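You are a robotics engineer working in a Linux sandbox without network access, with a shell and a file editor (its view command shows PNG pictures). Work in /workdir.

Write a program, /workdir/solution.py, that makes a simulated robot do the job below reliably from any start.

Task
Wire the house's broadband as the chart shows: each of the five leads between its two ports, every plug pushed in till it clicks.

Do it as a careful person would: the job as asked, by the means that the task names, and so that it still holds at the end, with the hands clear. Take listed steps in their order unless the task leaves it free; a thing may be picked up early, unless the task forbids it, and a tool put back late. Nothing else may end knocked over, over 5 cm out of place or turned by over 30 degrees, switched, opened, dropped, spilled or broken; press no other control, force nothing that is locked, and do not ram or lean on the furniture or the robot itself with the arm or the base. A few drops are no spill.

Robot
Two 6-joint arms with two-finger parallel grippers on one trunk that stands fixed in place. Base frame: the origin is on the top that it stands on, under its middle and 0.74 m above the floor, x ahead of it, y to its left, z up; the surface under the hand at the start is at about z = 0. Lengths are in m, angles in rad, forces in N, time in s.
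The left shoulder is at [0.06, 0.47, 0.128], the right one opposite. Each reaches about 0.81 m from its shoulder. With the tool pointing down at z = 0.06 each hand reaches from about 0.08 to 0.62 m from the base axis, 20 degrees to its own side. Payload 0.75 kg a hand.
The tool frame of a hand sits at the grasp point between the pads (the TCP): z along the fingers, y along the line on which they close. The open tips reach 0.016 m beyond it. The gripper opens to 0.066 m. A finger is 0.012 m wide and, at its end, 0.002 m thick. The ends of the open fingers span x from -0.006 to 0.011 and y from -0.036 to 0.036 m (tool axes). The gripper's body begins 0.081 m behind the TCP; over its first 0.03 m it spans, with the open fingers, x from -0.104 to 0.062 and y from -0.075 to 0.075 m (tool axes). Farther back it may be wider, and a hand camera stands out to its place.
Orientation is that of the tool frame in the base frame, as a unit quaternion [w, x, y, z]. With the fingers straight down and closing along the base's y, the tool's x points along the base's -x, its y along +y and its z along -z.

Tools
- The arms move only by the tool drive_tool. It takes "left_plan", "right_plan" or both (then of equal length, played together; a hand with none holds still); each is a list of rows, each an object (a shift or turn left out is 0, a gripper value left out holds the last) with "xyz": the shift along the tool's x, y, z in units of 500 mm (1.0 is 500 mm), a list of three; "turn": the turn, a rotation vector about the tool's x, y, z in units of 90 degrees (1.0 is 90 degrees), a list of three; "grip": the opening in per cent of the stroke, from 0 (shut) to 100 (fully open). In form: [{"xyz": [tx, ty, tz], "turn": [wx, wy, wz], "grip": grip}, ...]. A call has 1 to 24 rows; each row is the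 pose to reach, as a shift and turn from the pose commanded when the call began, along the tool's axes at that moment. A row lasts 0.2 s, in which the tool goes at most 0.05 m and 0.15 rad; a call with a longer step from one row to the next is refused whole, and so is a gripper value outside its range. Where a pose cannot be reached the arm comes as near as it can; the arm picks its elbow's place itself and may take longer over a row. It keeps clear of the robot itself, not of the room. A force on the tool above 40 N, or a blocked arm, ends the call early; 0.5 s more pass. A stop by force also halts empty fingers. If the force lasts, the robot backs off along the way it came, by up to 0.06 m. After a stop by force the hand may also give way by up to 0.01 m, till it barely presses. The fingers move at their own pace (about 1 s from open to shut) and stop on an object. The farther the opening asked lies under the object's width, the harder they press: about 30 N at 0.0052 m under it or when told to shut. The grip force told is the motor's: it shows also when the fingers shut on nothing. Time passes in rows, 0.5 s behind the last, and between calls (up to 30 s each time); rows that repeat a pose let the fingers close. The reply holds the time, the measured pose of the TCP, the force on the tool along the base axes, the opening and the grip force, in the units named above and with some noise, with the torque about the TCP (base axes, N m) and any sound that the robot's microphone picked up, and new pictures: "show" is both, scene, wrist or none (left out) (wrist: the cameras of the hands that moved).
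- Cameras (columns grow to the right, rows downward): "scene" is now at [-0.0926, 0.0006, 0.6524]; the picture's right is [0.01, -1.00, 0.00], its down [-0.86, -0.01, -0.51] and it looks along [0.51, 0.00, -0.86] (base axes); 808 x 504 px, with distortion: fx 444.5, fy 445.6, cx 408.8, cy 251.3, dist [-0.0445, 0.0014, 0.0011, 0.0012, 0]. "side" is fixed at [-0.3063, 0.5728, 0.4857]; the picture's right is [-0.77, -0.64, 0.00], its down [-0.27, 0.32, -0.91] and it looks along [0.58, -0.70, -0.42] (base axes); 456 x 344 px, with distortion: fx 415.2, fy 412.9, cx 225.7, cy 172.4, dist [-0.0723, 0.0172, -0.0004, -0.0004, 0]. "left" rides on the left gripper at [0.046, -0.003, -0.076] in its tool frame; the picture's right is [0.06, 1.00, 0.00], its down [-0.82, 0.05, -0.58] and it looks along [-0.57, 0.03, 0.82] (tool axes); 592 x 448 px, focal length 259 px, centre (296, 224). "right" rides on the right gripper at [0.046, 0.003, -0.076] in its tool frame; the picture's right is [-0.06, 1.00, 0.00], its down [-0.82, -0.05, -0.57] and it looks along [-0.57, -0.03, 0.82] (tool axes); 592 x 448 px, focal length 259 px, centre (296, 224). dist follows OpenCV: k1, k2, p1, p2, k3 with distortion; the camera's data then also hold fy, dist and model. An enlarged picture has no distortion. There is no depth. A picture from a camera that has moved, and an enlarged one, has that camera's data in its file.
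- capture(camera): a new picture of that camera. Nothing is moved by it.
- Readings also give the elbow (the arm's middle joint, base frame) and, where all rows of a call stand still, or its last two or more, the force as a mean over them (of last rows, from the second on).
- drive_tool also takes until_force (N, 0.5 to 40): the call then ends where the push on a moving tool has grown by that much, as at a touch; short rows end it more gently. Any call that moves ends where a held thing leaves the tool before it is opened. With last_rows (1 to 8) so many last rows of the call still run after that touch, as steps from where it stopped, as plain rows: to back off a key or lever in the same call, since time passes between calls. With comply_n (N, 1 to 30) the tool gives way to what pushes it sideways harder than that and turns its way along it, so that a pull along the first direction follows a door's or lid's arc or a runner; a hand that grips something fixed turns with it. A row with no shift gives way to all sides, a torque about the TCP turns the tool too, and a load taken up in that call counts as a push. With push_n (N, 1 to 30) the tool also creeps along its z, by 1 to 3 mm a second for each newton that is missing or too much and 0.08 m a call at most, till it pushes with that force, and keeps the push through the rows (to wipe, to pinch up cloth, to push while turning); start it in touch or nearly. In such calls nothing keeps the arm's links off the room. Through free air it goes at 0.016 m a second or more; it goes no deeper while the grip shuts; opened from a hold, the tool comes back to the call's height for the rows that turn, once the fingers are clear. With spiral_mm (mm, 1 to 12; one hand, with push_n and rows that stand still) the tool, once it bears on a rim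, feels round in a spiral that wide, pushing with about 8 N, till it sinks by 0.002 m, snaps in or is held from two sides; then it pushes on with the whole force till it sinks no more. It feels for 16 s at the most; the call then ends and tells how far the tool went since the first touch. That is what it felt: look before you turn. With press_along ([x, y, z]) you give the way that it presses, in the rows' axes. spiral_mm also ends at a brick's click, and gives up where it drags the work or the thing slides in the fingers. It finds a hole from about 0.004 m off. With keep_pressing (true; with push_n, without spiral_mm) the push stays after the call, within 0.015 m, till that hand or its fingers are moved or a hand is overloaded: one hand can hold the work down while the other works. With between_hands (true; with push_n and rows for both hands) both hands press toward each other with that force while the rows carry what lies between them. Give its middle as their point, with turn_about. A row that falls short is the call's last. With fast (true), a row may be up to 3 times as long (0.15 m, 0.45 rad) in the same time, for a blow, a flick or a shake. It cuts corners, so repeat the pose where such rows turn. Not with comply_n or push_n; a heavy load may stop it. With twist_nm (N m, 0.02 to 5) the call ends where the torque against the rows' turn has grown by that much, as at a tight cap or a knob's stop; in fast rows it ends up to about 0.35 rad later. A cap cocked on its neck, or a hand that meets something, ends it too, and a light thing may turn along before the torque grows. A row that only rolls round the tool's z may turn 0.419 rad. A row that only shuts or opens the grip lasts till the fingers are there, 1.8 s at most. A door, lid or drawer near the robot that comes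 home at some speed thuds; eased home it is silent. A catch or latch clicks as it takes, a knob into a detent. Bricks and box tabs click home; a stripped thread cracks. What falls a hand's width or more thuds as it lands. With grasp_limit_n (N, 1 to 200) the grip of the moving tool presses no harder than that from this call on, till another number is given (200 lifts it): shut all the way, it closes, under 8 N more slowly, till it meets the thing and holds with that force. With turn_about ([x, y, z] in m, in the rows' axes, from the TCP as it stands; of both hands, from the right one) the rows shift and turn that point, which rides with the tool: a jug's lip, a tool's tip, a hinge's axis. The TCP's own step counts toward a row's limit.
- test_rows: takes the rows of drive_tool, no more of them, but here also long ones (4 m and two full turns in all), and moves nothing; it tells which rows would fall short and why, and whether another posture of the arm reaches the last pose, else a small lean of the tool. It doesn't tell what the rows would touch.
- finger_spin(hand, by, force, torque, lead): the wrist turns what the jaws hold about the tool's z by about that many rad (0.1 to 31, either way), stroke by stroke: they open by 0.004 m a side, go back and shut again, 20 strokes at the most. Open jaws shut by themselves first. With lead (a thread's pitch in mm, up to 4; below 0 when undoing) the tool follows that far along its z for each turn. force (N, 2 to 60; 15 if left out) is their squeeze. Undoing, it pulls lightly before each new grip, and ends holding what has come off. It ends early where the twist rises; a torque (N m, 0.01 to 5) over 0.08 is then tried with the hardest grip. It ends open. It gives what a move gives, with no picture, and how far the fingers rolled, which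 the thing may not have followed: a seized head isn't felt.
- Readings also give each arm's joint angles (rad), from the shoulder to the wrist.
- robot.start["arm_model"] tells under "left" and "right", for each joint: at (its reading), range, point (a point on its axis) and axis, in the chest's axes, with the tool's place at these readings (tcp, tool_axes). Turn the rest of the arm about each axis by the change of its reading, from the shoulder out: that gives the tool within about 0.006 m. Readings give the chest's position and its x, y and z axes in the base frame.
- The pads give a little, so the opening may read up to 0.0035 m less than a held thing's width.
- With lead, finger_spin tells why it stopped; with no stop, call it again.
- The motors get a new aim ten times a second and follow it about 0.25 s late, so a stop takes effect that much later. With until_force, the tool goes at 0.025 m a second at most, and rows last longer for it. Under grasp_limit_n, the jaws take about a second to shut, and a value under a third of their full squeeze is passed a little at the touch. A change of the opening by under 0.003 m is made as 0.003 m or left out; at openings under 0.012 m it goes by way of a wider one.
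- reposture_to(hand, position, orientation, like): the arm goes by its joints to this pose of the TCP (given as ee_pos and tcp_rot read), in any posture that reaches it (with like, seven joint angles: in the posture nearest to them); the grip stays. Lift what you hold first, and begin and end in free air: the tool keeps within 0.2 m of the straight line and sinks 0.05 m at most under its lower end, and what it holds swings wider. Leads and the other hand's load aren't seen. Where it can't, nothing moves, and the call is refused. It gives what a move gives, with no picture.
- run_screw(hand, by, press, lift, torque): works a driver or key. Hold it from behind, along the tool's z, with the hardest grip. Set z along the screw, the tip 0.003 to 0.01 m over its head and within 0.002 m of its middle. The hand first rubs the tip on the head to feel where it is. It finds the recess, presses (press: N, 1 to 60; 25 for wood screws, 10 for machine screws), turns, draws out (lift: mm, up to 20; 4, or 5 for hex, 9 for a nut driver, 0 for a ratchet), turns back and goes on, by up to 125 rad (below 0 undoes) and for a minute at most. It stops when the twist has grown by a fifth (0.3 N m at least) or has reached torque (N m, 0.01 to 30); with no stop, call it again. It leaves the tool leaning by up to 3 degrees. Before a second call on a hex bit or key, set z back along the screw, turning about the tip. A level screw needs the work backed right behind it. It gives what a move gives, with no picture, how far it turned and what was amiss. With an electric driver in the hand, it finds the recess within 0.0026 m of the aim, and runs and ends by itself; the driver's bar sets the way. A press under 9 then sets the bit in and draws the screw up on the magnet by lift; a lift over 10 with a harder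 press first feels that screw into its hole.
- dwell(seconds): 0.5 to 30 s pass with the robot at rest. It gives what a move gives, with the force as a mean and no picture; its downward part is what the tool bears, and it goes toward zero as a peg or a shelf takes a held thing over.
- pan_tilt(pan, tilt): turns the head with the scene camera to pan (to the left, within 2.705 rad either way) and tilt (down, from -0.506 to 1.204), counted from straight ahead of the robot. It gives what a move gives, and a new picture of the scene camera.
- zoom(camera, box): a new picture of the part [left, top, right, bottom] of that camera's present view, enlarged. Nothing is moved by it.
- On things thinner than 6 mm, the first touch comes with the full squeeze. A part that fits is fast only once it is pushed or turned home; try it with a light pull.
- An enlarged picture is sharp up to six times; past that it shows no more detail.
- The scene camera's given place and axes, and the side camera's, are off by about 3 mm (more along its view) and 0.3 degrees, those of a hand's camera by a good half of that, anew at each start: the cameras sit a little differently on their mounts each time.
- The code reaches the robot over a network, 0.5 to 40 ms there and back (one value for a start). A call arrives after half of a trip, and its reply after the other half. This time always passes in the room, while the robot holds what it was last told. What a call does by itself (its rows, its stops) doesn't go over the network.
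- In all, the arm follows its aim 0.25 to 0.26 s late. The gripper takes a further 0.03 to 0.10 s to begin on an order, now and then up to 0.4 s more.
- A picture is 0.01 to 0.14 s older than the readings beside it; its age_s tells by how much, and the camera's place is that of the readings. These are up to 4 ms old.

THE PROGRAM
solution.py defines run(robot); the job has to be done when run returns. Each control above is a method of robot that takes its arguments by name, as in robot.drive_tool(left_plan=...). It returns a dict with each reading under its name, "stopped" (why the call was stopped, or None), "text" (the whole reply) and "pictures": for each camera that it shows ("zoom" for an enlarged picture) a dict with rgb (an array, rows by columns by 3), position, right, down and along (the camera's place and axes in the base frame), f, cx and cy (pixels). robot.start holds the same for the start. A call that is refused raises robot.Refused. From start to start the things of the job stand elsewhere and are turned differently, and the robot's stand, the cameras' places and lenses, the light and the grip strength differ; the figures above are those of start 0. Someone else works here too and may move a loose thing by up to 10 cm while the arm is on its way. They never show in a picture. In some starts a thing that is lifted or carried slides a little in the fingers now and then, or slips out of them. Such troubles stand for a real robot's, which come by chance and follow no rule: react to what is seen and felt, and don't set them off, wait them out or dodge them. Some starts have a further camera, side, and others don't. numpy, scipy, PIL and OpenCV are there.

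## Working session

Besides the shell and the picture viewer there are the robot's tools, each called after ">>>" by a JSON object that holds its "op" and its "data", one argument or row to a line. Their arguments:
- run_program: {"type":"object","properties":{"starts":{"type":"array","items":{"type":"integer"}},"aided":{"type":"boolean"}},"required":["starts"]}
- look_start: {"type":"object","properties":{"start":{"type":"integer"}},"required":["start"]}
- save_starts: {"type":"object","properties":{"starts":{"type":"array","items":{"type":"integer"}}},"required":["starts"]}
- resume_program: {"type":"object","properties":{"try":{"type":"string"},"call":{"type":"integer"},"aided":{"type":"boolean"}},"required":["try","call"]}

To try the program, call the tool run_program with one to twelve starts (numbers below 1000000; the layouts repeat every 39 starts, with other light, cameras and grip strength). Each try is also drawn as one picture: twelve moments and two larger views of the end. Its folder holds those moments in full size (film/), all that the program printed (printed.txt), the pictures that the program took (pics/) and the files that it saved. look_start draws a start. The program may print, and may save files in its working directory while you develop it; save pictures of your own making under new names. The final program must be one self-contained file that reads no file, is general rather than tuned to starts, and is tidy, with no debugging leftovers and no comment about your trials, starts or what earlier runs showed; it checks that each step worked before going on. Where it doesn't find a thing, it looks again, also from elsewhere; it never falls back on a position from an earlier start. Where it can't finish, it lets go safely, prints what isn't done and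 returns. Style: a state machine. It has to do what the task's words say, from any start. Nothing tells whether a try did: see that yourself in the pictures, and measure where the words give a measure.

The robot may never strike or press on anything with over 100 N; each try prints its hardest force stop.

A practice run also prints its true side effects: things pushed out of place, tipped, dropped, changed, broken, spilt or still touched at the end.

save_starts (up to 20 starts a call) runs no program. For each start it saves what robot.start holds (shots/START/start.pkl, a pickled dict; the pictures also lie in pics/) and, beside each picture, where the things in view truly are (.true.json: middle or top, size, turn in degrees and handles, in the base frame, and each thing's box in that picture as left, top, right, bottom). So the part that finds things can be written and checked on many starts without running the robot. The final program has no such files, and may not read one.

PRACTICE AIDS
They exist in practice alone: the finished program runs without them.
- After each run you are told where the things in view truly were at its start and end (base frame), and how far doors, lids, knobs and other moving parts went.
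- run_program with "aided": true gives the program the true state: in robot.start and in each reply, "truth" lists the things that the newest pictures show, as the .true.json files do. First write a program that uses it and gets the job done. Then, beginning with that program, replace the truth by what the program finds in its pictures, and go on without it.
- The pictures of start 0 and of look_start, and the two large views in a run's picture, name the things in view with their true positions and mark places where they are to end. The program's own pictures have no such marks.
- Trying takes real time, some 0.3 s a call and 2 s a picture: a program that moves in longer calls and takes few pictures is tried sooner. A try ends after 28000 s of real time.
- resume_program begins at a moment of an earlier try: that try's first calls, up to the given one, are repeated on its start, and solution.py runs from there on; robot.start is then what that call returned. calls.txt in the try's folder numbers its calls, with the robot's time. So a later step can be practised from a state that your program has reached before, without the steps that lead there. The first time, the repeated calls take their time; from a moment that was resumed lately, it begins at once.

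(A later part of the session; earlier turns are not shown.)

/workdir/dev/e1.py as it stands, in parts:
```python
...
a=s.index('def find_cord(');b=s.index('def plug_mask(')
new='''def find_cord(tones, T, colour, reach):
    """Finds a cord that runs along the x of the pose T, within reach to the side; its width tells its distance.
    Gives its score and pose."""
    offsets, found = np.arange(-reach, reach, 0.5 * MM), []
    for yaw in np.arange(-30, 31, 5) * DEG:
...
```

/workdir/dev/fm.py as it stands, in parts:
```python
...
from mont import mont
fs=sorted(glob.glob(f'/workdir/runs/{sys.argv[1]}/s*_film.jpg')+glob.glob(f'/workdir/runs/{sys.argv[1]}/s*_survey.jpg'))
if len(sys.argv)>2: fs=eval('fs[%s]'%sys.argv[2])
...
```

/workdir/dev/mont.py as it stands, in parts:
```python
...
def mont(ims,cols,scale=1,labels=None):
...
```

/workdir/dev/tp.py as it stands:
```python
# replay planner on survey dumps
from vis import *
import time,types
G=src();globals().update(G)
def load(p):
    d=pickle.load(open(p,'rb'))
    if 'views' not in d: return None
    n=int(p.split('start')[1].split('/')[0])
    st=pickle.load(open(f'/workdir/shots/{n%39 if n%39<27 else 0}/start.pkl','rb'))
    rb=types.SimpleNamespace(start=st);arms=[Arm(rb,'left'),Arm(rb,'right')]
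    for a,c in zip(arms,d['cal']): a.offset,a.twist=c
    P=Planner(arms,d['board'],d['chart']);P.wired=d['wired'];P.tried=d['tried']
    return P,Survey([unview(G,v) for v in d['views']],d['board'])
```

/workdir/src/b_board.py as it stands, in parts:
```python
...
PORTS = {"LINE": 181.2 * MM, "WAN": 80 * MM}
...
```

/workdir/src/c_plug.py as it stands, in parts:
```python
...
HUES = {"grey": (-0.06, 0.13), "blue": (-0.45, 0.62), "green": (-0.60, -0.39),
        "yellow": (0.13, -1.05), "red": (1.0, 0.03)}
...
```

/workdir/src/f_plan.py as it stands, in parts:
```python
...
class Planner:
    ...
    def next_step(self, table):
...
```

```bash
cd /workdir/dev && cat > fz.py <<'EOF'
from tp import *
import random,traceback,sys
random.seed(int(sys.argv[1]))
F=[f.replace('_survey.jpg','.pkl') for f in glob.glob('/workdir/runs/0[456]*/s*_survey.jpg')]
F=[f for f in F if os.path.exists(f)] if 'os' in globals() else [f for f in F if glob.glob(f)]
random.shuffle(F);t0=time.time();n=none=0;errs={}
for f in F:
    if time.time()-t0>520: break
    try: r=load(f)
    except KeyError: continue
    if r is None: continue
    P,S=r
    if not all(len(t)==2 for t in P.tried): P.tried=[]
    for mode in range(3):
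        if mode==1: P.wired={p for p in PORTS if random.random()<0.5};P.overturned={c:random.choice([0,0,2]) for c in P.chart}
        if mode==2:
            c=random.choice(list(HUES));S.plugs[c]=S.plugs[c][:random.choice([0,0,1])]
            S.maps[c]=S.maps[c]*0 if random.random()<.5 else S.maps[c]*(np.random.rand(*S.maps[c].shape)<.3)
            P.wired={p for p in PORTS if p not in P.chart[c] or random.random()<.3}
        try:
            s=P.next_step(S);n+=1
            if s is None and mode==0: print('no step',f,len(P.wired))
        except Exception as e:
            k=traceback.format_exc().split('\n')[-5:];errs.setdefault('\n'.join(k),[]).append((f,mode))
print(n,'plans')
for k,v in errs.items(): print(k,len(v),v[:2])
EOF
export OMP_NUM_THREADS=1 OPENBLAS_NUM_THREADS=1; (python3 fz.py 1 > v/fz1.txt 2>&1 &  python3 fz.py 2 > v/fz2.txt 2>&1; wait); cat v/fz1.txt v/fz2.txt
```

```text
249 plans
243 plans
```

>>> {"op": "run_program", "data": {
  "starts": [27,28,29,30,31,32,33,34,35,36,37,38]
}}

```text
start 27: the program ran to its end; ended at 2450 s after 1361 calls; force stops 2, the hardest at 41 N; side effects: none; picture: runs/067_start27/film.png
truly, at the start (base frame, m): grey lead middle [0.263, 0.307, 0.003]; grey plug middle [0.39, 0.331, 0.006], turned -95.0 degrees; grey plug middle [0.383, 0.259, 0.006], turned -95.0 degrees; blue lead middle [0.228, -0.13, 0.004]; blue plug middle [0.359, -0.155, 0.006], turned 87.0 degrees; blue plug middle [0.314, -0.184, 0.008], turned 43.0 degrees; green lead middle [0.195, 0.059, 0.003]; green plug middle [0.286, 0.155, 0.006], turned -58.0 degrees; green plug middle [0.316, 0.091, 0.007], turned -60.0 degrees; yellow lead middle [0.159, -0.203, 0.003]; yellow plug middle [0.288, -0.21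, 0.006], turned -109.0 degrees; yellow plug middle [0.264, -0.278, 0.006], turned -109.0 degrees; red lead middle [0.253, 0.033, 0.004]; red plug middle [0.381, 0.047, 0.006], turned -100.0 degrees; red plug middle [0.369, -0.024, 0.006], turned -100.0 degrees; wiring chart middle [0.644, -0.009, 0.173], turned -90.0 degrees
truly, at the end (base frame, m): grey lead middle [0.303, 0.184, 0.028]; grey plug middle [0.424, 0.235, 0.054], turned -90.0 degrees; grey plug middle [0.423, 0.135, 0.054], turned -91.0 degrees; blue lead middle [0.3, -0.099, 0.027]; blue plug middle [0.424, 0.02, 0.054], turned -88.0 degrees; blue plug middle [0.28, -0.094, 0.018], turned 38.0 degrees; green lead middle [0.316, -0.032, 0.026]; green plug middle [0.424, 0.088, 0.054], turned -89.0 degrees; green plug middle [0.423, -0.153, 0.054], turned -92.0 degrees; yellow lead middle [0.31, -0.114, 0.028]; yellow plug middle [0.424, -0.014, 0.054], turned -90.0 degrees; yellow plug middle [0.424, -0.196, 0.054], turned -90.0 degrees; red lead middle [0.326, -0.093, 0.027]; red plug middle [0.424, 0.054, 0.054], turned -88.0 degrees; red plug middle [0.424, -0.237, 0.054], turned -92.0 degrees
grasp: the fingers did not close on the lead alone
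grasp: the fingers did not close on the lead alone
descend: the fingers did not get down beside the lead
descend: the fingers did not get down beside the lead
descend: the fingers did not get down beside the lead
grasp: the fingers did not close on the lead alone
grasp: the fingers did not close on the lead alone
grasp: the fingers did not close on the lead alone
grasp: the fingers did not close on the lead alone
grasp: the fingers did not close on the lead alone
grasp: the fingers did not close on the lead alone
descend: the hand cannot get at the blue lead
grasp: the fingers did not close on the lead alone
hover: the left arm does not reach that far
grasp: the fingers did not close on the lead alone
grasp: the fingers did not close on the lead alone
draw_out: the right arm stopped in row 22 (right hand): the arm was blocked (hand on something outside); the commanded pose is now the measured one
lay_down: the right arm stopped in row 16 (right hand): the force on the tool passed its limit at 40 N (the readings are from after the stop); the commanded pose is now the measured one
grasp: the fingers did not close on the lead alone
draw_out: the right arm stopped in row 4 (right hand): the force on the tool passed its limit at 41 N (the readings are from after the stop); the commanded pose is now the measured one
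survey: too many tries
Not done: the blue lead is not in ROOM 1.

start 28: the program ran to its end; ended at 2156 s after 1139 calls; force stops 1, the hardest at 45 N; side effects: none; picture: runs/067_start28/film.png
truly, at the start (base frame, m): grey lead middle [0.257, 0.298, 0.003]; grey plug middle [0.385, 0.285, 0.006], turned -112.0 degrees; grey plug middle [0.358, 0.218, 0.006], turned -112.0 degrees; blue lead middle [0.215, 0.028, 0.004]; blue plug middle [0.338, -0.011, 0.007], turned -124.0 degrees; blue plug middle [0.297, -0.072, 0.006], turned -123.0 degrees; green lead middle [0.229, 0.075, 0.005]; green plug middle [0.331, 0.148, 0.006], turned -75.0 degrees; green plug middle [0.361, 0.081, 0.006], turned -70.0 degrees; yellow lead middle [0.308, -0.198, 0.003]; yellow plug middle [0.423, -0.139, 0.006], turned -79.0 degrees; yellow plug middle [0.437, -0.209, 0.006], turned -79.0 degrees; red lead middle [0.313, 0.053, 0.003]; red plug middle [0.428, 0.114, 0.006], turned -78.0 degrees; red plug middle [0.443, 0.044, 0.006], turned -78.0 degrees; wiring chart middle [0.69, 0.072, 0.173], turned -88.0 degrees
truly, at the end (base frame, m): grey lead middle [0.354, 0.183, 0.028]; grey plug middle [0.474, 0.235, 0.054], turned -90.0 degrees; grey plug middle [0.474, 0.134, 0.054], turned -90.0 degrees; blue lead middle [0.374, -0.066, 0.035]; blue plug middle [0.474, 0.02, 0.054], turned -88.0 degrees; blue plug middle [0.474, -0.112, 0.054], turned -91.0 degrees; green lead middle [0.374, -0.036, 0.054]; green plug middle [0.474, 0.088, 0.054], turned -88.0 degrees; green plug middle [0.471, -0.153, 0.054], turned -93.0 degrees; yellow lead middle [0.358, -0.104, 0.027]; yellow plug middle [0.474, -0.014, 0.054], turned -88.0 degrees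; yellow plug middle [0.474, -0.195, 0.054], turned -92.0 degrees; red lead middle [0.422, -0.112, 0.055]; red plug middle [0.473, 0.053, 0.054], turned -88.0 degrees; red plug middle [0.474, -0.238, 0.054], turned -90.0 degrees
descend: the red lead is not where it was seen
grasp: the fingers did not close on the lead alone
grasp: the fingers did not close on the lead alone
descend: the red lead is not where it was seen
hover: the hand cannot get at the red lead
lay_down: the right arm stopped in row 12 (right hand): the arm was blocked; the commanded pose is now the measured one
draw_out: the left arm stopped in row 23 (left hand): the arm was blocked (hand on something outside); the commanded pose is now the measured one
lay_down: the left arm stopped in row 20 (left hand): the arm was blocked; the commanded pose is now the measured one
put_back: the left arm stopped in row 13 (left hand): the arm was blocked; the commanded pose is now the measured one
grasp: the fingers did not close on the lead alone
draw_out: the left arm stopped in row 18 (left hand): the force on the tool passed its limit at 45 N (the readings are from after the stop); the commanded pose is now the measured one
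lay_down: the left arm stopped in row 21 (left hand): the held thing left the tool; the commanded pose is now the measured one
put_back: the lead has slipped out of the fingers
grasp: the fingers did not close on the lead alone
grasp: the fingers did not close on the lead alone
grasp: the fingers did not close on the lead alone
grasp: the fingers did not close on the lead alone
grasp: the fingers did not close on the lead alone
grasp: the fingers did not close on the lead alone
grasp: the fingers did not close on the lead alone
lift: the right arm does not reach that far
descend: the red lead is not where it was seen
grasp: the fingers did not close on the lead alone
grasp: the fingers did not close on the lead alone

start 29: the program ran to its end; ended at 674 s after 407 calls; force stops 0; side effects: none; picture: runs/067_start29/film.png
truly, at the start (base frame, m): grey lead middle [0.264, 0.344, 0.003]; grey plug middle [0.389, 0.311, 0.006], turned -121.0 degrees; grey plug middle [0.352, 0.249, 0.006], turned -121.0 degrees; blue lead middle [0.228, -0.179, 0.003]; blue plug middle [0.316, -0.084, 0.006], turned -55.0 degrees; blue plug middle [0.353, -0.146, 0.006], turned -60.0 degrees; green lead middle [0.241, 0.039, 0.003]; green plug middle [0.319, 0.142, 0.006], turned -53.0 degrees; green plug middle [0.362, 0.085, 0.006], turned -53.0 degrees; yellow lead middle [0.206, -0.313, 0.003]; yellow plug middle [0.322, -0.255, 0.006], turned -79.0 degrees; yellow plug middle [0.335, -0.326, 0.006], turned -79.0 degrees; red lead middle [0.262, -0.07, 0.003]; red plug middle [0.369, 0.002, 0.006], turned -72.0 degrees; red plug middle [0.392, -0.067, 0.006], turned -71.0 degrees; wiring chart middle [0.643, -0.054, 0.173], turned -92.0 degrees
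truly, at the end (base frame, m): grey lead middle [0.304, 0.184, 0.028]; grey plug middle [0.423, 0.236, 0.054], turned -92.0 degrees; grey plug middle [0.424, 0.134, 0.054], turned -90.0 degrees; blue lead middle [0.306, -0.048, 0.026]; blue plug middle [0.424, 0.02, 0.054], turned -90.0 degrees; blue plug middle [0.424, -0.112, 0.054], turned -90.0 degrees; green lead middle [0.314, -0.033, 0.033]; green plug middle [0.424, 0.088, 0.054], turned -90.0 degrees; green plug middle [0.424, -0.154, 0.054], turned -91.0 degrees; yellow lead middle [0.308, -0.105, 0.03]; yellow plug middle [0.424, -0.014, 0.054], turned -90.0 degrees; yellow plug middle [0.424, -0.196, 0.054], turned -90.0 degrees; red lead middle [0.325, -0.093, 0.033]; red plug middle [0.424, 0.054, 0.054], turned -88.0 degrees; red plug middle [0.425, -0.238, 0.054], turned -91.0 degrees
lift: the right arm stopped in row 12 (right hand): the held thing left the tool; the commanded pose is now the measured one

start 30: the program ran to its end; ended at 752 s after 455 calls; force stops 0; side effects: none; picture: runs/067_start30/film.png
truly, at the start (base frame, m): grey lead middle [0.128, 0.276, 0.003]; grey plug middle [0.257, 0.281, 0.006], turned -104.0 degrees; grey plug middle [0.24, 0.211, 0.006], turned -104.0 degrees; blue lead middle [0.134, -0.137, 0.003]; blue plug middle [0.264, -0.134, 0.006], turned -105.0 degrees; blue plug middle [0.245, -0.204, 0.006], turned -105.0 degrees; green lead middle [0.196, 0.057, 0.004]; green plug middle [0.283, 0.155, 0.006], turned -60.0 degrees; green plug middle [0.319, 0.092, 0.007], turned -56.0 degrees; yellow lead middle [0.236, -0.328, 0.003]; yellow plug middle [0.362, -0.359, 0.006], turned -120.0 degrees; yellow plug middle [0.326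, -0.422, 0.006], turned -120.0 degrees; red lead middle [0.214, 0.019, 0.004]; red plug middle [0.331, -0.014, 0.006], turned -126.0 degrees; red plug middle [0.306, -0.083, 0.006], turned -127.0 degrees; wiring chart middle [0.587, -0.064, 0.173], turned -88.0 degrees
truly, at the end (base frame, m): grey lead middle [0.254, 0.134, 0.028]; grey plug middle [0.374, 0.185, 0.054], turned -90.0 degrees; grey plug middle [0.373, 0.084, 0.054], turned -91.0 degrees; blue lead middle [0.256, -0.09, 0.028]; blue plug middle [0.374, -0.03, 0.054], turned -90.0 degrees; blue plug middle [0.374, -0.162, 0.054], turned -90.0 degrees; green lead middle [0.266, -0.083, 0.028]; green plug middle [0.374, 0.038, 0.054], turned -90.0 degrees; green plug middle [0.374, -0.204, 0.054], turned -90.0 degrees; yellow lead middle [0.258, -0.155, 0.029]; yellow plug middle [0.374, -0.064, 0.054], turned -90.0 degrees; yellow plug middle [0.374, -0.246, 0.054], turned -90.0 degrees; red lead middle [0.276, -0.142, 0.028]; red plug middle [0.374, 0.004, 0.054], turned -90.0 degrees; red plug middle [0.374, -0.288, 0.054], turned -91.0 degrees

start 31: the program ran to its end; ended at 609 s after 362 calls; force stops 0; side effects: none; picture: runs/067_start31/film.png
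truly, at the start (base frame, m): grey lead middle [0.264, 0.297, 0.003]; grey plug middle [0.388, 0.261, 0.006], turned -122.0 degrees; grey plug middle [0.35, 0.2, 0.006], turned -123.0 degrees; blue lead middle [0.237, -0.166, 0.004]; blue plug middle [0.367, -0.141, 0.006], turned -95.0 degrees; blue plug middle [0.353, -0.221, 0.007], turned -97.0 degrees; green lead middle [0.28, 0.081, 0.003]; green plug middle [0.404, 0.118, 0.006], turned -90.0 degrees; green plug middle [0.404, 0.046, 0.006], turned -90.0 degrees; yellow lead middle [0.313, -0.249, 0.003]; yellow plug middle [0.43, -0.204, 0.006], turned -89.0 degrees; yellow plug middle [0.444, -0.28, 0.006], turned -90.0 degrees; red lead middle [0.314, -0.085, 0.003]; red plug middle [0.434, -0.047, 0.006], turned -83.0 degrees; red plug middle [0.443, -0.118, 0.006], turned -83.0 degrees; wiring chart middle [0.691, -0.036, 0.173], turned -91.0 degrees
truly, at the end (base frame, m): grey lead middle [0.354, 0.133, 0.029]; grey plug middle [0.474, 0.185, 0.054], turned -91.0 degrees; grey plug middle [0.474, 0.084, 0.054], turned -90.0 degrees; blue lead middle [0.357, -0.078, 0.028]; blue plug middle [0.473, -0.03, 0.054], turned -90.0 degrees; blue plug middle [0.474, -0.161, 0.054], turned -91.0 degrees; green lead middle [0.364, -0.083, 0.034]; green plug middle [0.473, 0.038, 0.054], turned -90.0 degrees; green plug middle [0.474, -0.204, 0.054], turned -91.0 degrees; yellow lead middle [0.36, -0.167, 0.03]; yellow plug middle [0.474, -0.064, 0.054], turned -89.0 degrees; yellow plug middle [0.474, -0.246, 0.054], turned -90.0 degrees; red lead middle [0.381, -0.135, 0.028]; red plug middle [0.473, 0.004, 0.054], turned -89.0 degrees; red plug middle [0.474, -0.288, 0.054], turned -89.0 degrees

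start 32: the program ran to its end; ended at 743 s after 437 calls; force stops 0; side effects: none; picture: runs/067_start32/film.png
truly, at the start (base frame, m): grey lead middle [0.201, 0.213, 0.003]; grey plug middle [0.33, 0.22, 0.006], turned -103.0 degrees; grey plug middle [0.313, 0.15, 0.006], turned -103.0 degrees; blue lead middle [0.254, -0.14, 0.003]; blue plug middle [0.384, -0.139, 0.006], turned -106.0 degrees; blue plug middle [0.364, -0.208, 0.006], turned -106.0 degrees; green lead middle [0.324, 0.186, 0.005]; green plug middle [0.447, 0.226, 0.006], turned -92.0 degrees; green plug middle [0.445, 0.154, 0.006], turned -92.0 degrees; yellow lead middle [0.318, -0.3, 0.003]; yellow plug middle [0.431, -0.239, 0.006], turned -78.0 degrees; yellow plug middle [0.447, -0.309, 0.006], turned -78.0 degrees; red lead middle [0.272, 0.007, 0.003]; red plug middle [0.4, -0.011, 0.006], turned -114.0 degrees; red plug middle [0.371, -0.077, 0.006], turned -114.0 degrees; wiring chart middle [0.697, 0.0, 0.173], turned -90.0 degrees
truly, at the end (base frame, m): grey lead middle [0.366, 0.188, 0.03]; grey plug middle [0.474, 0.134, 0.054], turned -90.0 degrees; grey plug middle [0.474, 0.235, 0.054], turned -90.0 degrees; blue lead middle [0.355, -0.044, 0.026]; blue plug middle [0.473, 0.02, 0.054], turned -90.0 degrees; blue plug middle [0.474, -0.112, 0.054], turned -90.0 degrees; green lead middle [0.364, -0.036, 0.034]; green plug middle [0.474, 0.088, 0.054], turned -90.0 degrees; green plug middle [0.474, -0.154, 0.054], turned -91.0 degrees; yellow lead middle [0.358, -0.105, 0.029]; yellow plug middle [0.474, -0.014, 0.054], turned -89.0 degrees; yellow plug middle [0.473, -0.196, 0.054], turned -91.0 degrees; red lead middle [0.375, -0.091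, 0.028]; red plug middle [0.473, 0.053, 0.054], turned -88.0 degrees; red plug middle [0.474, -0.237, 0.054], turned -92.0 degrees
lift: the plug does not show in the fingers as it should
grasp: the fingers did not close on the lead alone

start 33: the program ran to its end; ended at 604 s after 354 calls; force stops 0; side effects: none; picture: runs/067_start33/film.png
truly, at the start (base frame, m): grey lead middle [0.286, 0.229, 0.004]; grey plug middle [0.389, 0.305, 0.006], turned -70.0 degrees; grey plug middle [0.416, 0.238, 0.006], turned -69.0 degrees; blue lead middle [0.237, -0.053, 0.003]; blue plug middle [0.356, -0.102, 0.006], turned -128.0 degrees; blue plug middle [0.312, -0.158, 0.006], turned -129.0 degrees; green lead middle [0.237, 0.169, 0.004]; green plug middle [0.367, 0.154, 0.007], turned -110.0 degrees; green plug middle [0.339, 0.093, 0.006], turned -110.0 degrees; yellow lead middle [0.289, -0.213, 0.003]; yellow plug middle [0.409, -0.263, 0.006], turned -129.0 degrees; yellow plug middle [0.364, -0.319, 0.006], turned -129.0 degrees; red lead middle [0.319, 0.058, 0.004]; red plug middle [0.444, 0.074, 0.006], turned -95.0 degrees; red plug middle [0.437, 0.003, 0.006], turned -95.0 degrees; wiring chart middle [0.69, -0.005, 0.173], turned -92.0 degrees
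truly, at the end (base frame, m): grey lead middle [0.354, 0.187, 0.029]; grey plug middle [0.474, 0.235, 0.054], turned -90.0 degrees; grey plug middle [0.474, 0.134, 0.054], turned -90.0 degrees; blue lead middle [0.356, -0.049, 0.023]; blue plug middle [0.473, 0.019, 0.054], turned -88.0 degrees; blue plug middle [0.474, -0.112, 0.054], turned -91.0 degrees; green lead middle [0.365, -0.033, 0.033]; green plug middle [0.474, 0.088, 0.054], turned -90.0 degrees; green plug middle [0.474, -0.154, 0.054], turned -90.0 degrees; yellow lead middle [0.358, -0.106, 0.029]; yellow plug middle [0.474, -0.014, 0.054], turned -90.0 degrees; yellow plug middle [0.474, -0.196, 0.054], turned -91.0 degrees; red lead middle [0.375, -0.086, 0.029]; red plug middle [0.473, 0.054, 0.054], turned -88.0 degrees; red plug middle [0.473, -0.238, 0.054], turned -92.0 degrees

start 34: the program ran to its end; ended at 602 s after 365 calls; force stops 0; side effects: none; picture: runs/067_start34/film.png
truly, at the start (base frame, m): grey lead middle [0.211, 0.266, 0.003]; grey plug middle [0.336, 0.236, 0.006], turned -120.0 degrees; grey plug middle [0.301, 0.173, 0.006], turned -120.0 degrees; blue lead middle [0.212, -0.186, 0.003]; blue plug middle [0.337, -0.151, 0.006], turned -90.0 degrees; blue plug middle [0.336, -0.223, 0.006], turned -91.0 degrees; green lead middle [0.172, 0.069, 0.003]; green plug middle [0.299, 0.089, 0.006], turned -97.0 degrees; green plug middle [0.29, 0.017, 0.006], turned -97.0 degrees; yellow lead middle [0.229, -0.31, 0.003]; yellow plug middle [0.35, -0.263, 0.006], turned -85.0 degrees; yellow plug middle [0.356, -0.335, 0.006], turned -85.0 degrees; red lead middle [0.234, -0.021, 0.003]; red plug middle [0.37, -0.019, 0.006], turned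 -118.0 degrees; red plug middle [0.337, -0.083, 0.006], turned -118.0 degrees; wiring chart middle [0.634, -0.091, 0.173], turned -91.0 degrees
truly, at the end (base frame, m): grey lead middle [0.304, 0.132, 0.028]; grey plug middle [0.424, 0.185, 0.054], turned -90.0 degrees; grey plug middle [0.424, 0.084, 0.054], turned -90.0 degrees; blue lead middle [0.305, -0.095, 0.026]; blue plug middle [0.423, -0.03, 0.054], turned -89.0 degrees; blue plug middle [0.424, -0.162, 0.054], turned -90.0 degrees; green lead middle [0.315, -0.083, 0.033]; green plug middle [0.424, 0.038, 0.054], turned -90.0 degrees; green plug middle [0.424, -0.204, 0.054], turned -91.0 degrees; yellow lead middle [0.308, -0.155, 0.032]; yellow plug middle [0.424, -0.064, 0.054], turned -90.0 degrees; yellow plug middle [0.424, -0.246, 0.054], turned -90.0 degrees; red lead middle [0.325, -0.148, 0.034]; red plug middle [0.424, 0.004, 0.054], turned -89.0 degrees; red plug middle [0.424, -0.287, 0.054], turned -92.0 degrees
lift: the plug does not show in the fingers as it should

start 35: the program ran to its end; ended at 533 s after 316 calls; force stops 0; side effects: none; picture: runs/067_start35/film.png
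truly, at the start (base frame, m): grey lead middle [0.179, 0.106, 0.004]; grey plug middle [0.285, 0.173, 0.006], turned -72.0 degrees; grey plug middle [0.302, 0.134, 0.007], turned -63.0 degrees; blue lead middle [0.268, -0.225, 0.003]; blue plug middle [0.392, -0.188, 0.006], turned -90.0 degrees; blue plug middle [0.392, -0.26, 0.006], turned -90.0 degrees; green lead middle [0.289, 0.111, 0.003]; green plug middle [0.412, 0.155, 0.006], turned -86.0 degrees; green plug middle [0.414, 0.083, 0.006], turned -84.0 degrees; yellow lead middle [0.28, -0.417, 0.003]; yellow plug middle [0.366, -0.32, 0.006], turned -57.0 degrees; yellow plug middle [0.405, -0.38, 0.006], turned -57.0 degrees; red lead middle [0.26, -0.082, 0.003]; red plug middle [0.338, 0.021, 0.006], turned -53.0 degrees; red plug middle [0.381, -0.037, 0.006], turned -53.0 degrees; wiring chart middle [0.688, -0.103, 0.173], turned -88.0 degrees
truly, at the end (base frame, m): grey lead middle [0.353, 0.135, 0.027]; grey plug middle [0.473, 0.185, 0.054], turned -90.0 degrees; grey plug middle [0.474, 0.084, 0.054], turned -90.0 degrees; blue lead middle [0.356, -0.099, 0.027]; blue plug middle [0.474, -0.03, 0.054], turned -90.0 degrees; blue plug middle [0.474, -0.162, 0.054], turned -91.0 degrees; green lead middle [0.364, -0.083, 0.034]; green plug middle [0.474, 0.038, 0.054], turned -90.0 degrees; green plug middle [0.474, -0.204, 0.054], turned -90.0 degrees; yellow lead middle [0.358, -0.156, 0.028]; yellow plug middle [0.474, -0.064, 0.054], turned -89.0 degrees; yellow plug middle [0.474, -0.245, 0.054], turned -91.0 degrees; red lead middle [0.375, -0.142, 0.033]; red plug middle [0.474, 0.004, 0.054], turned -89.0 degrees; red plug middle [0.475, -0.288, 0.054], turned -91.0 degrees

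start 36: the program ran to its end; ended at 607 s after 357 calls; force stops 0; side effects: none; picture: runs/067_start36/film.png
truly, at the start (base frame, m): grey lead middle [0.289, 0.213, 0.003]; grey plug middle [0.405, 0.269, 0.006], turned -81.0 degrees; grey plug middle [0.417, 0.198, 0.006], turned -81.0 degrees; blue lead middle [0.241, -0.283, 0.004]; blue plug middle [0.349, -0.208, 0.006], turned -72.0 degrees; blue plug middle [0.367, -0.28, 0.007], turned -69.0 degrees; green lead middle [0.24, 0.085, 0.003]; green plug middle [0.368, 0.066, 0.006], turned -115.0 degrees; green plug middle [0.338, 0.001, 0.006], turned -115.0 degrees; yellow lead middle [0.29, -0.355, 0.004]; yellow plug middle [0.419, -0.372, 0.006], turned -115.0 degrees; yellow plug middle [0.389, -0.437, 0.006], turned -113.0 degrees; red lead middle [0.29, -0.15, 0.003]; red plug middle [0.373, -0.05, 0.006], turned -56.0 degrees; red plug middle [0.413, -0.109, 0.006], turned -56.0 degrees; wiring chart middle [0.7, -0.017, 0.173], turned -90.0 degrees
truly, at the end (base frame, m): grey lead middle [0.354, 0.083, 0.028]; grey plug middle [0.474, 0.135, 0.054], turned -90.0 degrees; grey plug middle [0.474, 0.034, 0.054], turned -90.0 degrees; blue lead middle [0.354, -0.145, 0.029]; blue plug middle [0.473, -0.08, 0.054], turned -89.0 degrees; blue plug middle [0.474, -0.212, 0.054], turned -90.0 degrees; green lead middle [0.365, -0.134, 0.031]; green plug middle [0.474, -0.012, 0.054], turned -89.0 degrees; green plug middle [0.474, -0.254, 0.054], turned -90.0 degrees; yellow lead middle [0.358, -0.203, 0.028]; yellow plug middle [0.474, -0.114, 0.054], turned -90.0 degrees; yellow plug middle [0.473, -0.296, 0.054], turned -91.0 degrees; red lead middle [0.377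, -0.193, 0.028]; red plug middle [0.474, -0.046, 0.054], turned -90.0 degrees; red plug middle [0.474, -0.338, 0.054], turned -90.0 degrees

start 37: the program ran to its end; ended at 614 s after 351 calls; force stops 0; side effects: none; picture: runs/067_start37/film.png
truly, at the start (base frame, m): grey lead middle [0.274, 0.453, 0.003]; grey plug middle [0.402, 0.434, 0.006], turned -114.0 degrees; grey plug middle [0.372, 0.368, 0.006], turned -115.0 degrees; blue lead middle [0.278, -0.036, 0.003]; blue plug middle [0.403, -0.004, 0.006], turned -91.0 degrees; blue plug middle [0.401, -0.076, 0.006], turned -92.0 degrees; green lead middle [0.269, 0.226, 0.003]; green plug middle [0.392, 0.268, 0.006], turned -87.0 degrees; green plug middle [0.395, 0.197, 0.006], turned -87.0 degrees; yellow lead middle [0.268, -0.147, 0.003]; yellow plug middle [0.394, -0.117, 0.006], turned -93.0 degrees; yellow plug middle [0.391, -0.189, 0.006], turned -93.0 degrees; red lead middle [0.24, 0.1, 0.003]; red plug middle [0.362, 0.143, 0.006], turned -87.0 degrees; red plug middle [0.366, 0.071, 0.006], turned -87.0 degrees
truly, at the end (base frame, m): grey lead middle [0.353, 0.282, 0.028]; grey plug middle [0.473, 0.335, 0.053], turned -90.0 degrees; grey plug middle [0.474, 0.234, 0.054], turned -90.0 degrees; blue lead middle [0.356, 0.047, 0.026]; blue plug middle [0.474, 0.12, 0.054], turned -90.0 degrees; blue plug middle [0.473, -0.012, 0.054], turned -88.0 degrees; green lead middle [0.365, 0.068, 0.032]; green plug middle [0.474, 0.188, 0.054], turned -90.0 degrees; green plug middle [0.474, -0.053, 0.054], turned -91.0 degrees; yellow lead middle [0.358, -0.004, 0.03]; yellow plug middle [0.474, 0.086, 0.054], turned -90.0 degrees; yellow plug middle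 [0.474, -0.096, 0.054], turned -89.0 degrees; red lead middle [0.375, 0.009, 0.032]; red plug middle [0.474, 0.154, 0.054], turned -89.0 degrees; red plug middle [0.474, -0.138, 0.054], turned -91.0 degrees

start 38: the program ran to its end; ended at 593 s after 356 calls; force stops 0; side effects: none; picture: runs/067_start38/film.png
truly, at the start (base frame, m): grey lead middle [0.243, 0.358, 0.003]; grey plug middle [0.344, 0.439, 0.006], turned -68.0 degrees; grey plug middle [0.372, 0.372, 0.006], turned -68.0 degrees; blue lead middle [0.262, -0.026, 0.003]; blue plug middle [0.39, -0.016, 0.006], turned -99.0 degrees; blue plug middle [0.377, -0.086, 0.006], turned -102.0 degrees; green lead middle [0.238, 0.194, 0.003]; green plug middle [0.34, 0.273, 0.006], turned -68.0 degrees; green plug middle [0.367, 0.206, 0.006], turned -68.0 degrees; yellow lead middle [0.246, -0.218, 0.003]; yellow plug middle [0.364, -0.165, 0.006], turned -82.0 degrees; yellow plug middle [0.374, -0.237, 0.006], turned -82.0 degrees; red lead middle [0.186, 0.071, 0.003]; red plug middle [0.303, 0.126, 0.006], turned -77.0 degrees; red plug middle [0.308, 0.083, 0.006], turned -67.0 degrees; wiring chart middle [0.644, 0.104, 0.173], turned -89.0 degrees
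truly, at the end (base frame, m): grey lead middle [0.304, 0.282, 0.029]; grey plug middle [0.424, 0.335, 0.054], turned -90.0 degrees; grey plug middle [0.424, 0.234, 0.054], turned -90.0 degrees; blue lead middle [0.306, 0.054, 0.025]; blue plug middle [0.423, 0.12, 0.054], turned -90.0 degrees; blue plug middle [0.424, -0.012, 0.054], turned -90.0 degrees; green lead middle [0.315, 0.066, 0.032]; green plug middle [0.424, 0.188, 0.054], turned -89.0 degrees; green plug middle [0.424, -0.054, 0.054], turned -91.0 degrees; yellow lead middle [0.307, -0.004, 0.031]; yellow plug middle [0.424, 0.086, 0.054], turned -90.0 degrees; yellow plug middle [0.423, -0.096, 0.054], turned -89.0 degrees; red lead middle [0.325, 0.007, 0.034]; red plug middle [0.424, 0.154, 0.054], turned -89.0 degrees; red plug middle [0.424, -0.138, 0.054], turned -91.0 degrees
```

View /workdir/runs/067_start27/film.png

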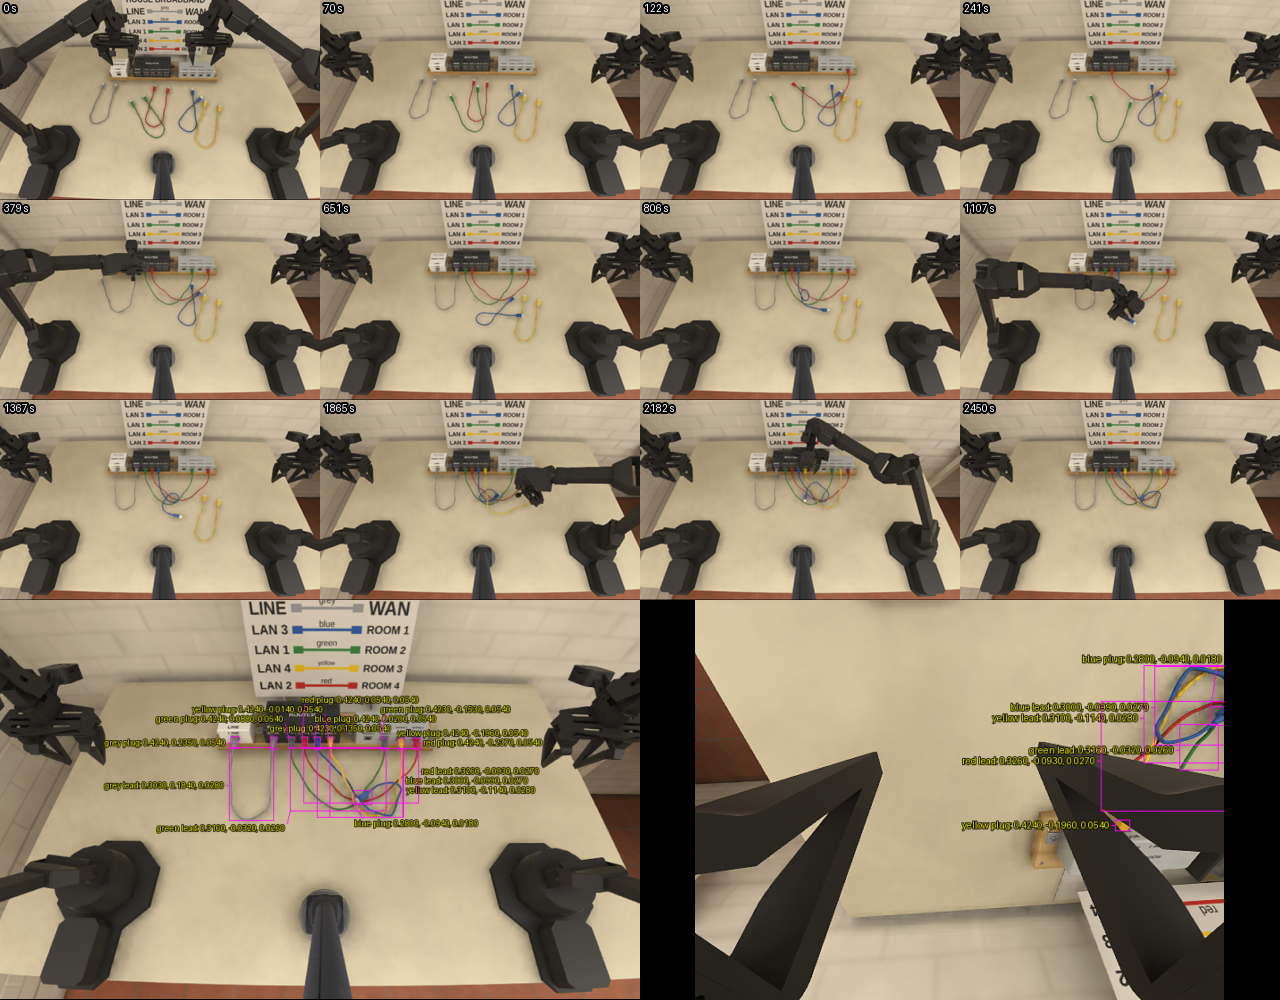

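View /workdir/runs/067_start28/film.png

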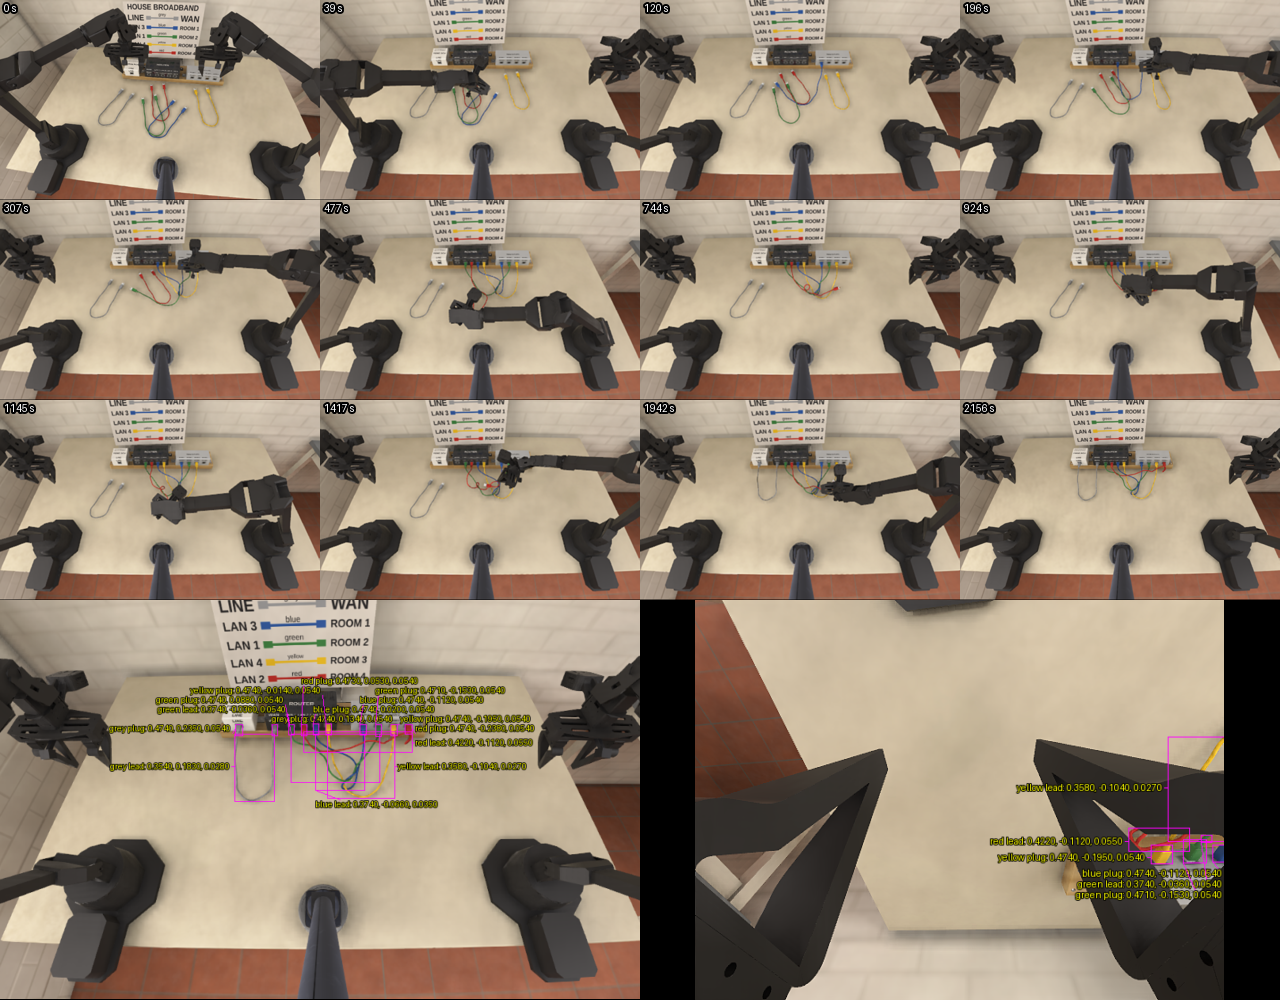

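```bash
cd /workdir && cp solution.py dev/solution_067.py && cp -r src dev/src_067 && ls runs/067_start27 && ls runs/067_start27/pics | wc -l && ls runs/067_start27/pics | head -40 && head -60 runs/067_start27/calls.txt | cut -c1-150
```

```text
calls.txt
film
film.png
pics
printed.txt
solution.py
618
000_left.json
000_left.png
000_right.json
000_right.png
000_scene.json
000_scene.png
000_side.json
000_side.png
006_scene.json
006_scene.png
007_zoom.json
007_zoom.png
008_scene.json
008_scene.png
009_zoom.json
009_zoom.png
010_zoom.json
010_zoom.png
013_zoom.json
013_zoom.png
016_zoom.json
016_zoom.png
019_zoom.json
019_zoom.png
022_scene.json
022_scene.png
023_zoom.json
023_zoom.png
024_zoom.json
024_zoom.png
028_zoom.json
028_zoom.png
032_zoom.json
032_zoom.png
049_zoom.json
049_zoom.png
050_zoom.json
050_zoom.png
054_zoom.json
054_zoom.png
1 0.8 s reposture_to
2 3.9 s drive_tool
3 4.6 s reposture_to
4 7.8 s drive_tool
5 8.8 s pan_tilt
6 8.8 s zoom
7 10.2 s pan_tilt
8 10.3 s zoom
9 10.5 s zoom
10 11.3 s reposture_to
11 15.0 s drive_tool
12 15.0 s zoom
13 19.4 s drive_tool
14 19.4 s zoom
15 20.2 s reposture_to
16 23.3 s drive_tool
17 23.3 s zoom
18 26.8 s drive_tool
19 27.9 s pan_tilt
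20 28.0 s zoom
21 28.0 s zoom
22 31.7 s reposture_to
23 36.9 s drive_tool
24 36.9 s zoom
25 38.2 s drive_tool
26 40.1 s drive_tool
27 41.3 s drive_tool
28 41.3 s zoom
29 42.7 s drive_tool
30 43.8 s drive_tool
31 45.4 s drive_tool
32 47.1 s drive_tool
33 48.0 s drive_tool
34 50.9 s drive_tool
35 55.1 s drive_tool
36 56.4 s drive_tool
37 57.5 s drive_tool
38 58.4 s drive_tool
39 62.0 s drive_tool
40 66.3 s drive_tool
41 66.3 s zoom
42 66.3 s zoom
43 70.3 s reposture_to
44 74.8 s drive_tool
45 74.8 s zoom
46 76.1 s drive_tool
47 78.0 s drive_tool
48 79.2 s drive_tool
49 79.2 s zoom
50 80.6 s drive_tool
51 82.3 s drive_tool
52 83.6 s drive_tool
53 84.7 s drive_tool
54 85.7 s drive_tool
55 88.6 s drive_tool
56 88.6 s zoom
57 92.8 s drive_tool
58 92.8 s zoom
59 94.8 s drive_tool
60 94.8 s zoom
```

```bash
cd /workdir/dev && cat ../runs/067_start27/pics/023_zoom.json; echo; cat mont.py; cat vis.py | head -30; cat > top.py <<'EOF'
# top-down montage from the head zooms of any run: top.py RUN_startS idx,idx [x0 x1 y0 y1]
import sys,glob,json,cv2,numpy as np
from mont import mont
run=sys.argv[1];P=[]
for f in sorted(glob.glob(f'/workdir/runs/{run}/pics/*_zoom.json'),key=lambda f:int(f.split('/')[-1].split('_')[0])):
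    d=json.load(open(f));n=int(f.split('/')[-1].split('_')[0])
    if d['position'][2]>0.55: P.append((n,f,d))
S=[(a,b) for a,b in zip(P,P[1:]) if b[0]==a[0]+1]
x0,x1,y0,y1=map(float,sys.argv[3:7]) if len(sys.argv)>3 else (0,.52,-.45,.45)
def top(pair,res=1e-3):
    X,Y=np.meshgrid(np.arange(x1,x0,-res),np.arange(y1,y0,-res),indexing='ij');p=np.stack([X,Y,X*0+.006],-1)
    out=np.zeros(X.shape+(3,),np.uint8);best=np.zeros(X.shape)
    for n,f,d in pair:
        im=cv2.imread(f[:-4]+'png');q=(p-d['position'])@np.array([d['right'],d['down'],d['along']]).T
        u=(d['f']*q[...,0]/q[...,2]+d['cx']).astype('f4');v=(d['f']*q[...,1]/q[...,2]+d['cy']).astype('f4')
        m=np.minimum(np.minimum(u,im.shape[1]-u),np.minimum(v,im.shape[0]-v));w=cv2.remap(im,u,v,cv2.INTER_CUBIC)
        out[m>best]=w[m>best];best=np.maximum(best,m)
    return out
sel=[k for k in eval('['+sys.argv[2]+']') if -len(S)<=k<len(S)]
cols=1 if len(sel)==1 else 2 if len(sel)<=4 else 3 if len(sel)<=9 else 4
res=(y1-y0)/(1560/max(cols,1.5))
cv2.imwrite('/workdir/dev/v/m.png',mont([top(S[k],res) for k in sel],cols,1,[f'{k} #{S[k][0][0]}' for k in sel]));print(len(S),'surveys')
EOF
python3 top.py 067_start28 "*range(16)" 0.1 0.52 -0.32 0.28
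```

```text
{"position": [-0.0936, 0.0001, 0.6513], "right": [0.0009, -1.0, 0.0], "down": [-0.8678, -0.0008, -0.497], "along": [0.497, 0.0005, -0.8678], "f": 802.5, "cx": 44.3, "cy": 181.5, "age_s": 0.025}
import sys,cv2,numpy as np
def mont(ims,cols,scale=1,labels=None):
    ims=[cv2.imread(i) if isinstance(i,str) else i for i in ims]
    h=max(i.shape[0] for i in ims); w=max(i.shape[1] for i in ims)
    rows=(len(ims)+cols-1)//cols
    out=np.zeros((rows*h,cols*w,3),np.uint8)
    for k,i in enumerate(ims):
        i=i.copy()
        if labels: cv2.putText(i,str(labels[k]),(5,int(22/scale)),0,0.7/scale,(0,0,255),max(1,int(2/scale)))
        out[k//cols*h:k//cols*h+i.shape[0],k%cols*w:k%cols*w+i.shape[1]]=i
    return cv2.resize(out,None,fx=scale,fy=scale,interpolation=cv2.INTER_AREA if scale<1 else cv2.INTER_CUBIC)
if __name__=='__main__':
    out,cols,scale=sys.argv[1],int(sys.argv[2]),float(sys.argv[3])
    fs=sys.argv[4:]
    cv2.imwrite(out,mont(fs,cols,scale,[f.split('/')[-1][:-4] if 'shots' not in f else f.split('/')[1] for f in fs]))
import sys,json,glob,os,pickle
sys.path.insert(0,'/workdir/dev')
import numpy as np,cv2
from mont import mont
np.set_printoptions(precision=2,suppress=True,linewidth=170)
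def loadpic(p):
    p=p[:-4] if p.endswith('.png') else p
    d=json.load(open(p+'.json')); d['rgb']=cv2.imread(p+'.png')[...,::-1].copy(); return d
def src(*names):
    g={"trace":lambda *a,**k:None,"__name__":"__main__"}
    for f in sorted(glob.glob('/workdir/src/*.py')):
        if not names or any(n in f for n in names): exec(compile(open(f).read(),f,'exec'),g)
    return g
def draw(view,fit,scale=1,im=None):
    if im is None:
        im=np.ascontiguousarray(view.rgb[...,::-1].astype(np.uint8))
        if scale!=1: im=cv2.resize(im,None,fx=scale,fy=scale,interpolation=cv2.INTER_CUBIC)
    px=view.pixels(fit.table[:,:3]@fit.T[:3,:3].T+fit.T[:3,3])
    for p,v,a in zip(px,fit.visible,fit.agree):
        p=(p+.5)*scale-.5
        if abs(p).max()<5000: cv2.circle(im,(int(p[0]*8),int(p[1]*8)),10,(0,255,0) if a else (255,0,255) if v else (255,128,0),-1,cv2.LINE_AA,3)
    return im
def raw(run,s):
    """the raw zoom picture that an annotated picture was drawn on"""
    a=cv2.imread(glob.glob(f'/workdir/runs/{run}/{s}_*.jpg')[0]);best=None
    for p in sorted(glob.glob(f'/workdir/runs/{run}/pics/*zoom.png')):
        b=cv2.imread(p)
        if b.shape==a.shape:
            d=np.abs(b[::8,::8].astype(int)-a[::8,::8]).mean()
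            if best is None or d<best[0]: best=(d,p)
52 surveys
```

View /workdir/dev/v/m.png

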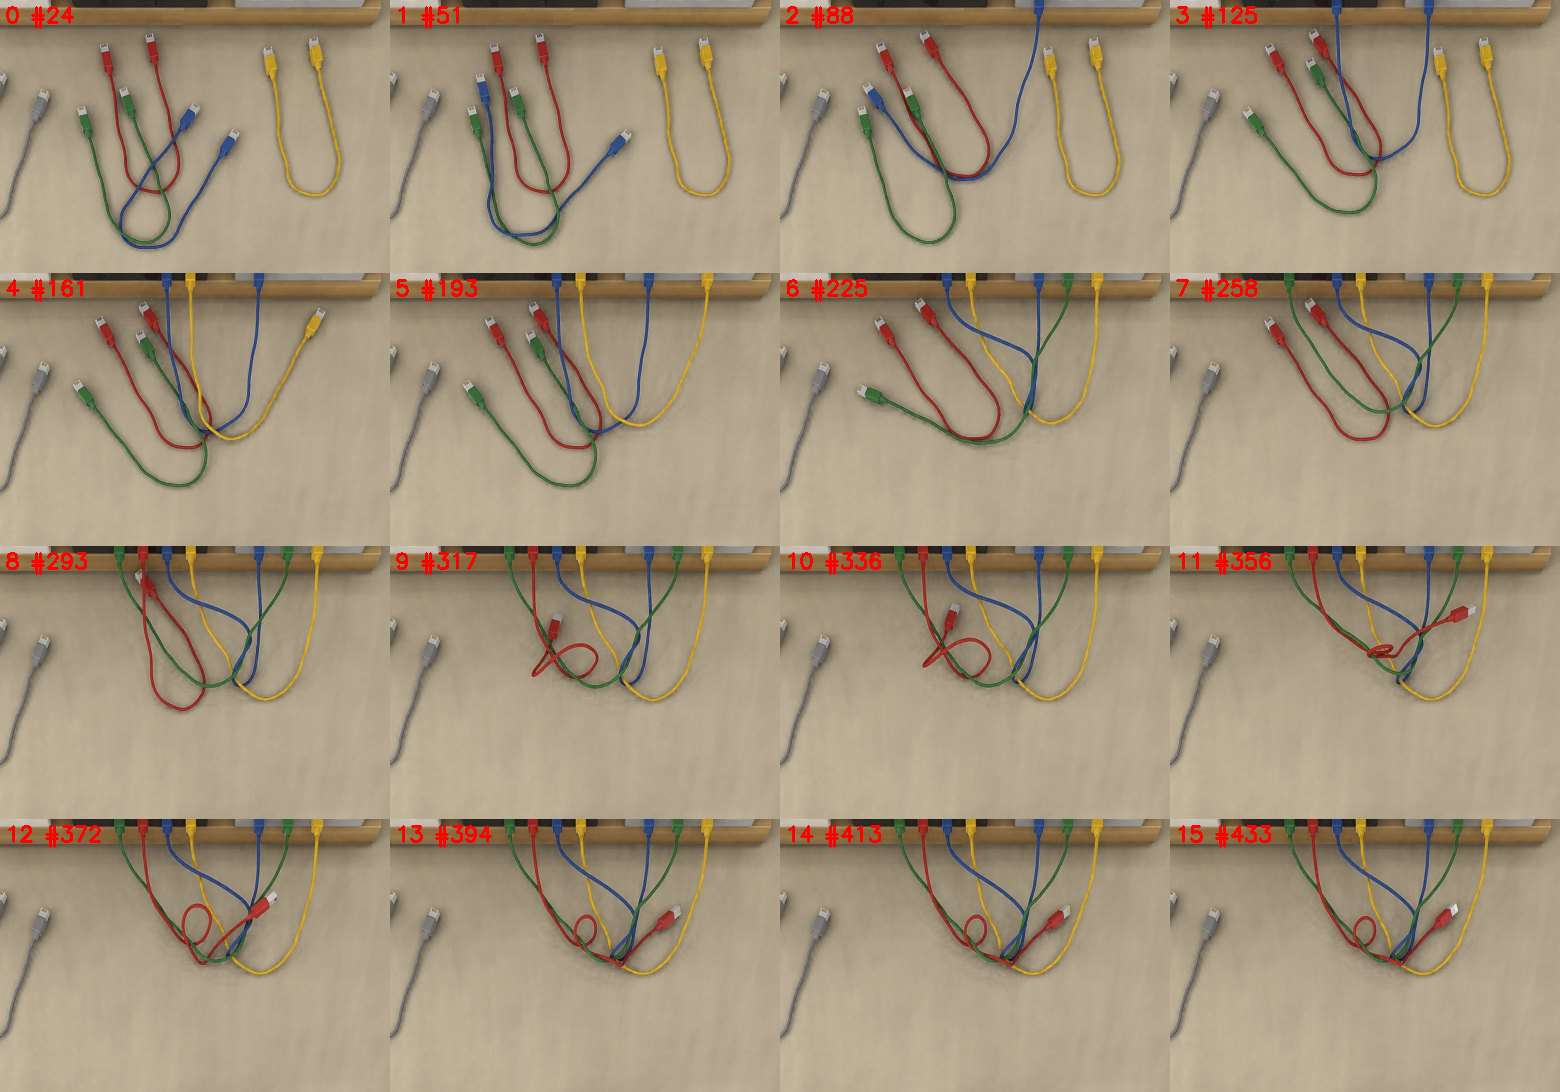

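```bash
cd /workdir/dev && python3 top.py 067_start27 "0,1,2,3,4,5,6,9,10,11,12,13,14,15,16,17,18,19,20,21" 0.0 0.47 -0.40 0.22
```

```text
61 surveys
```

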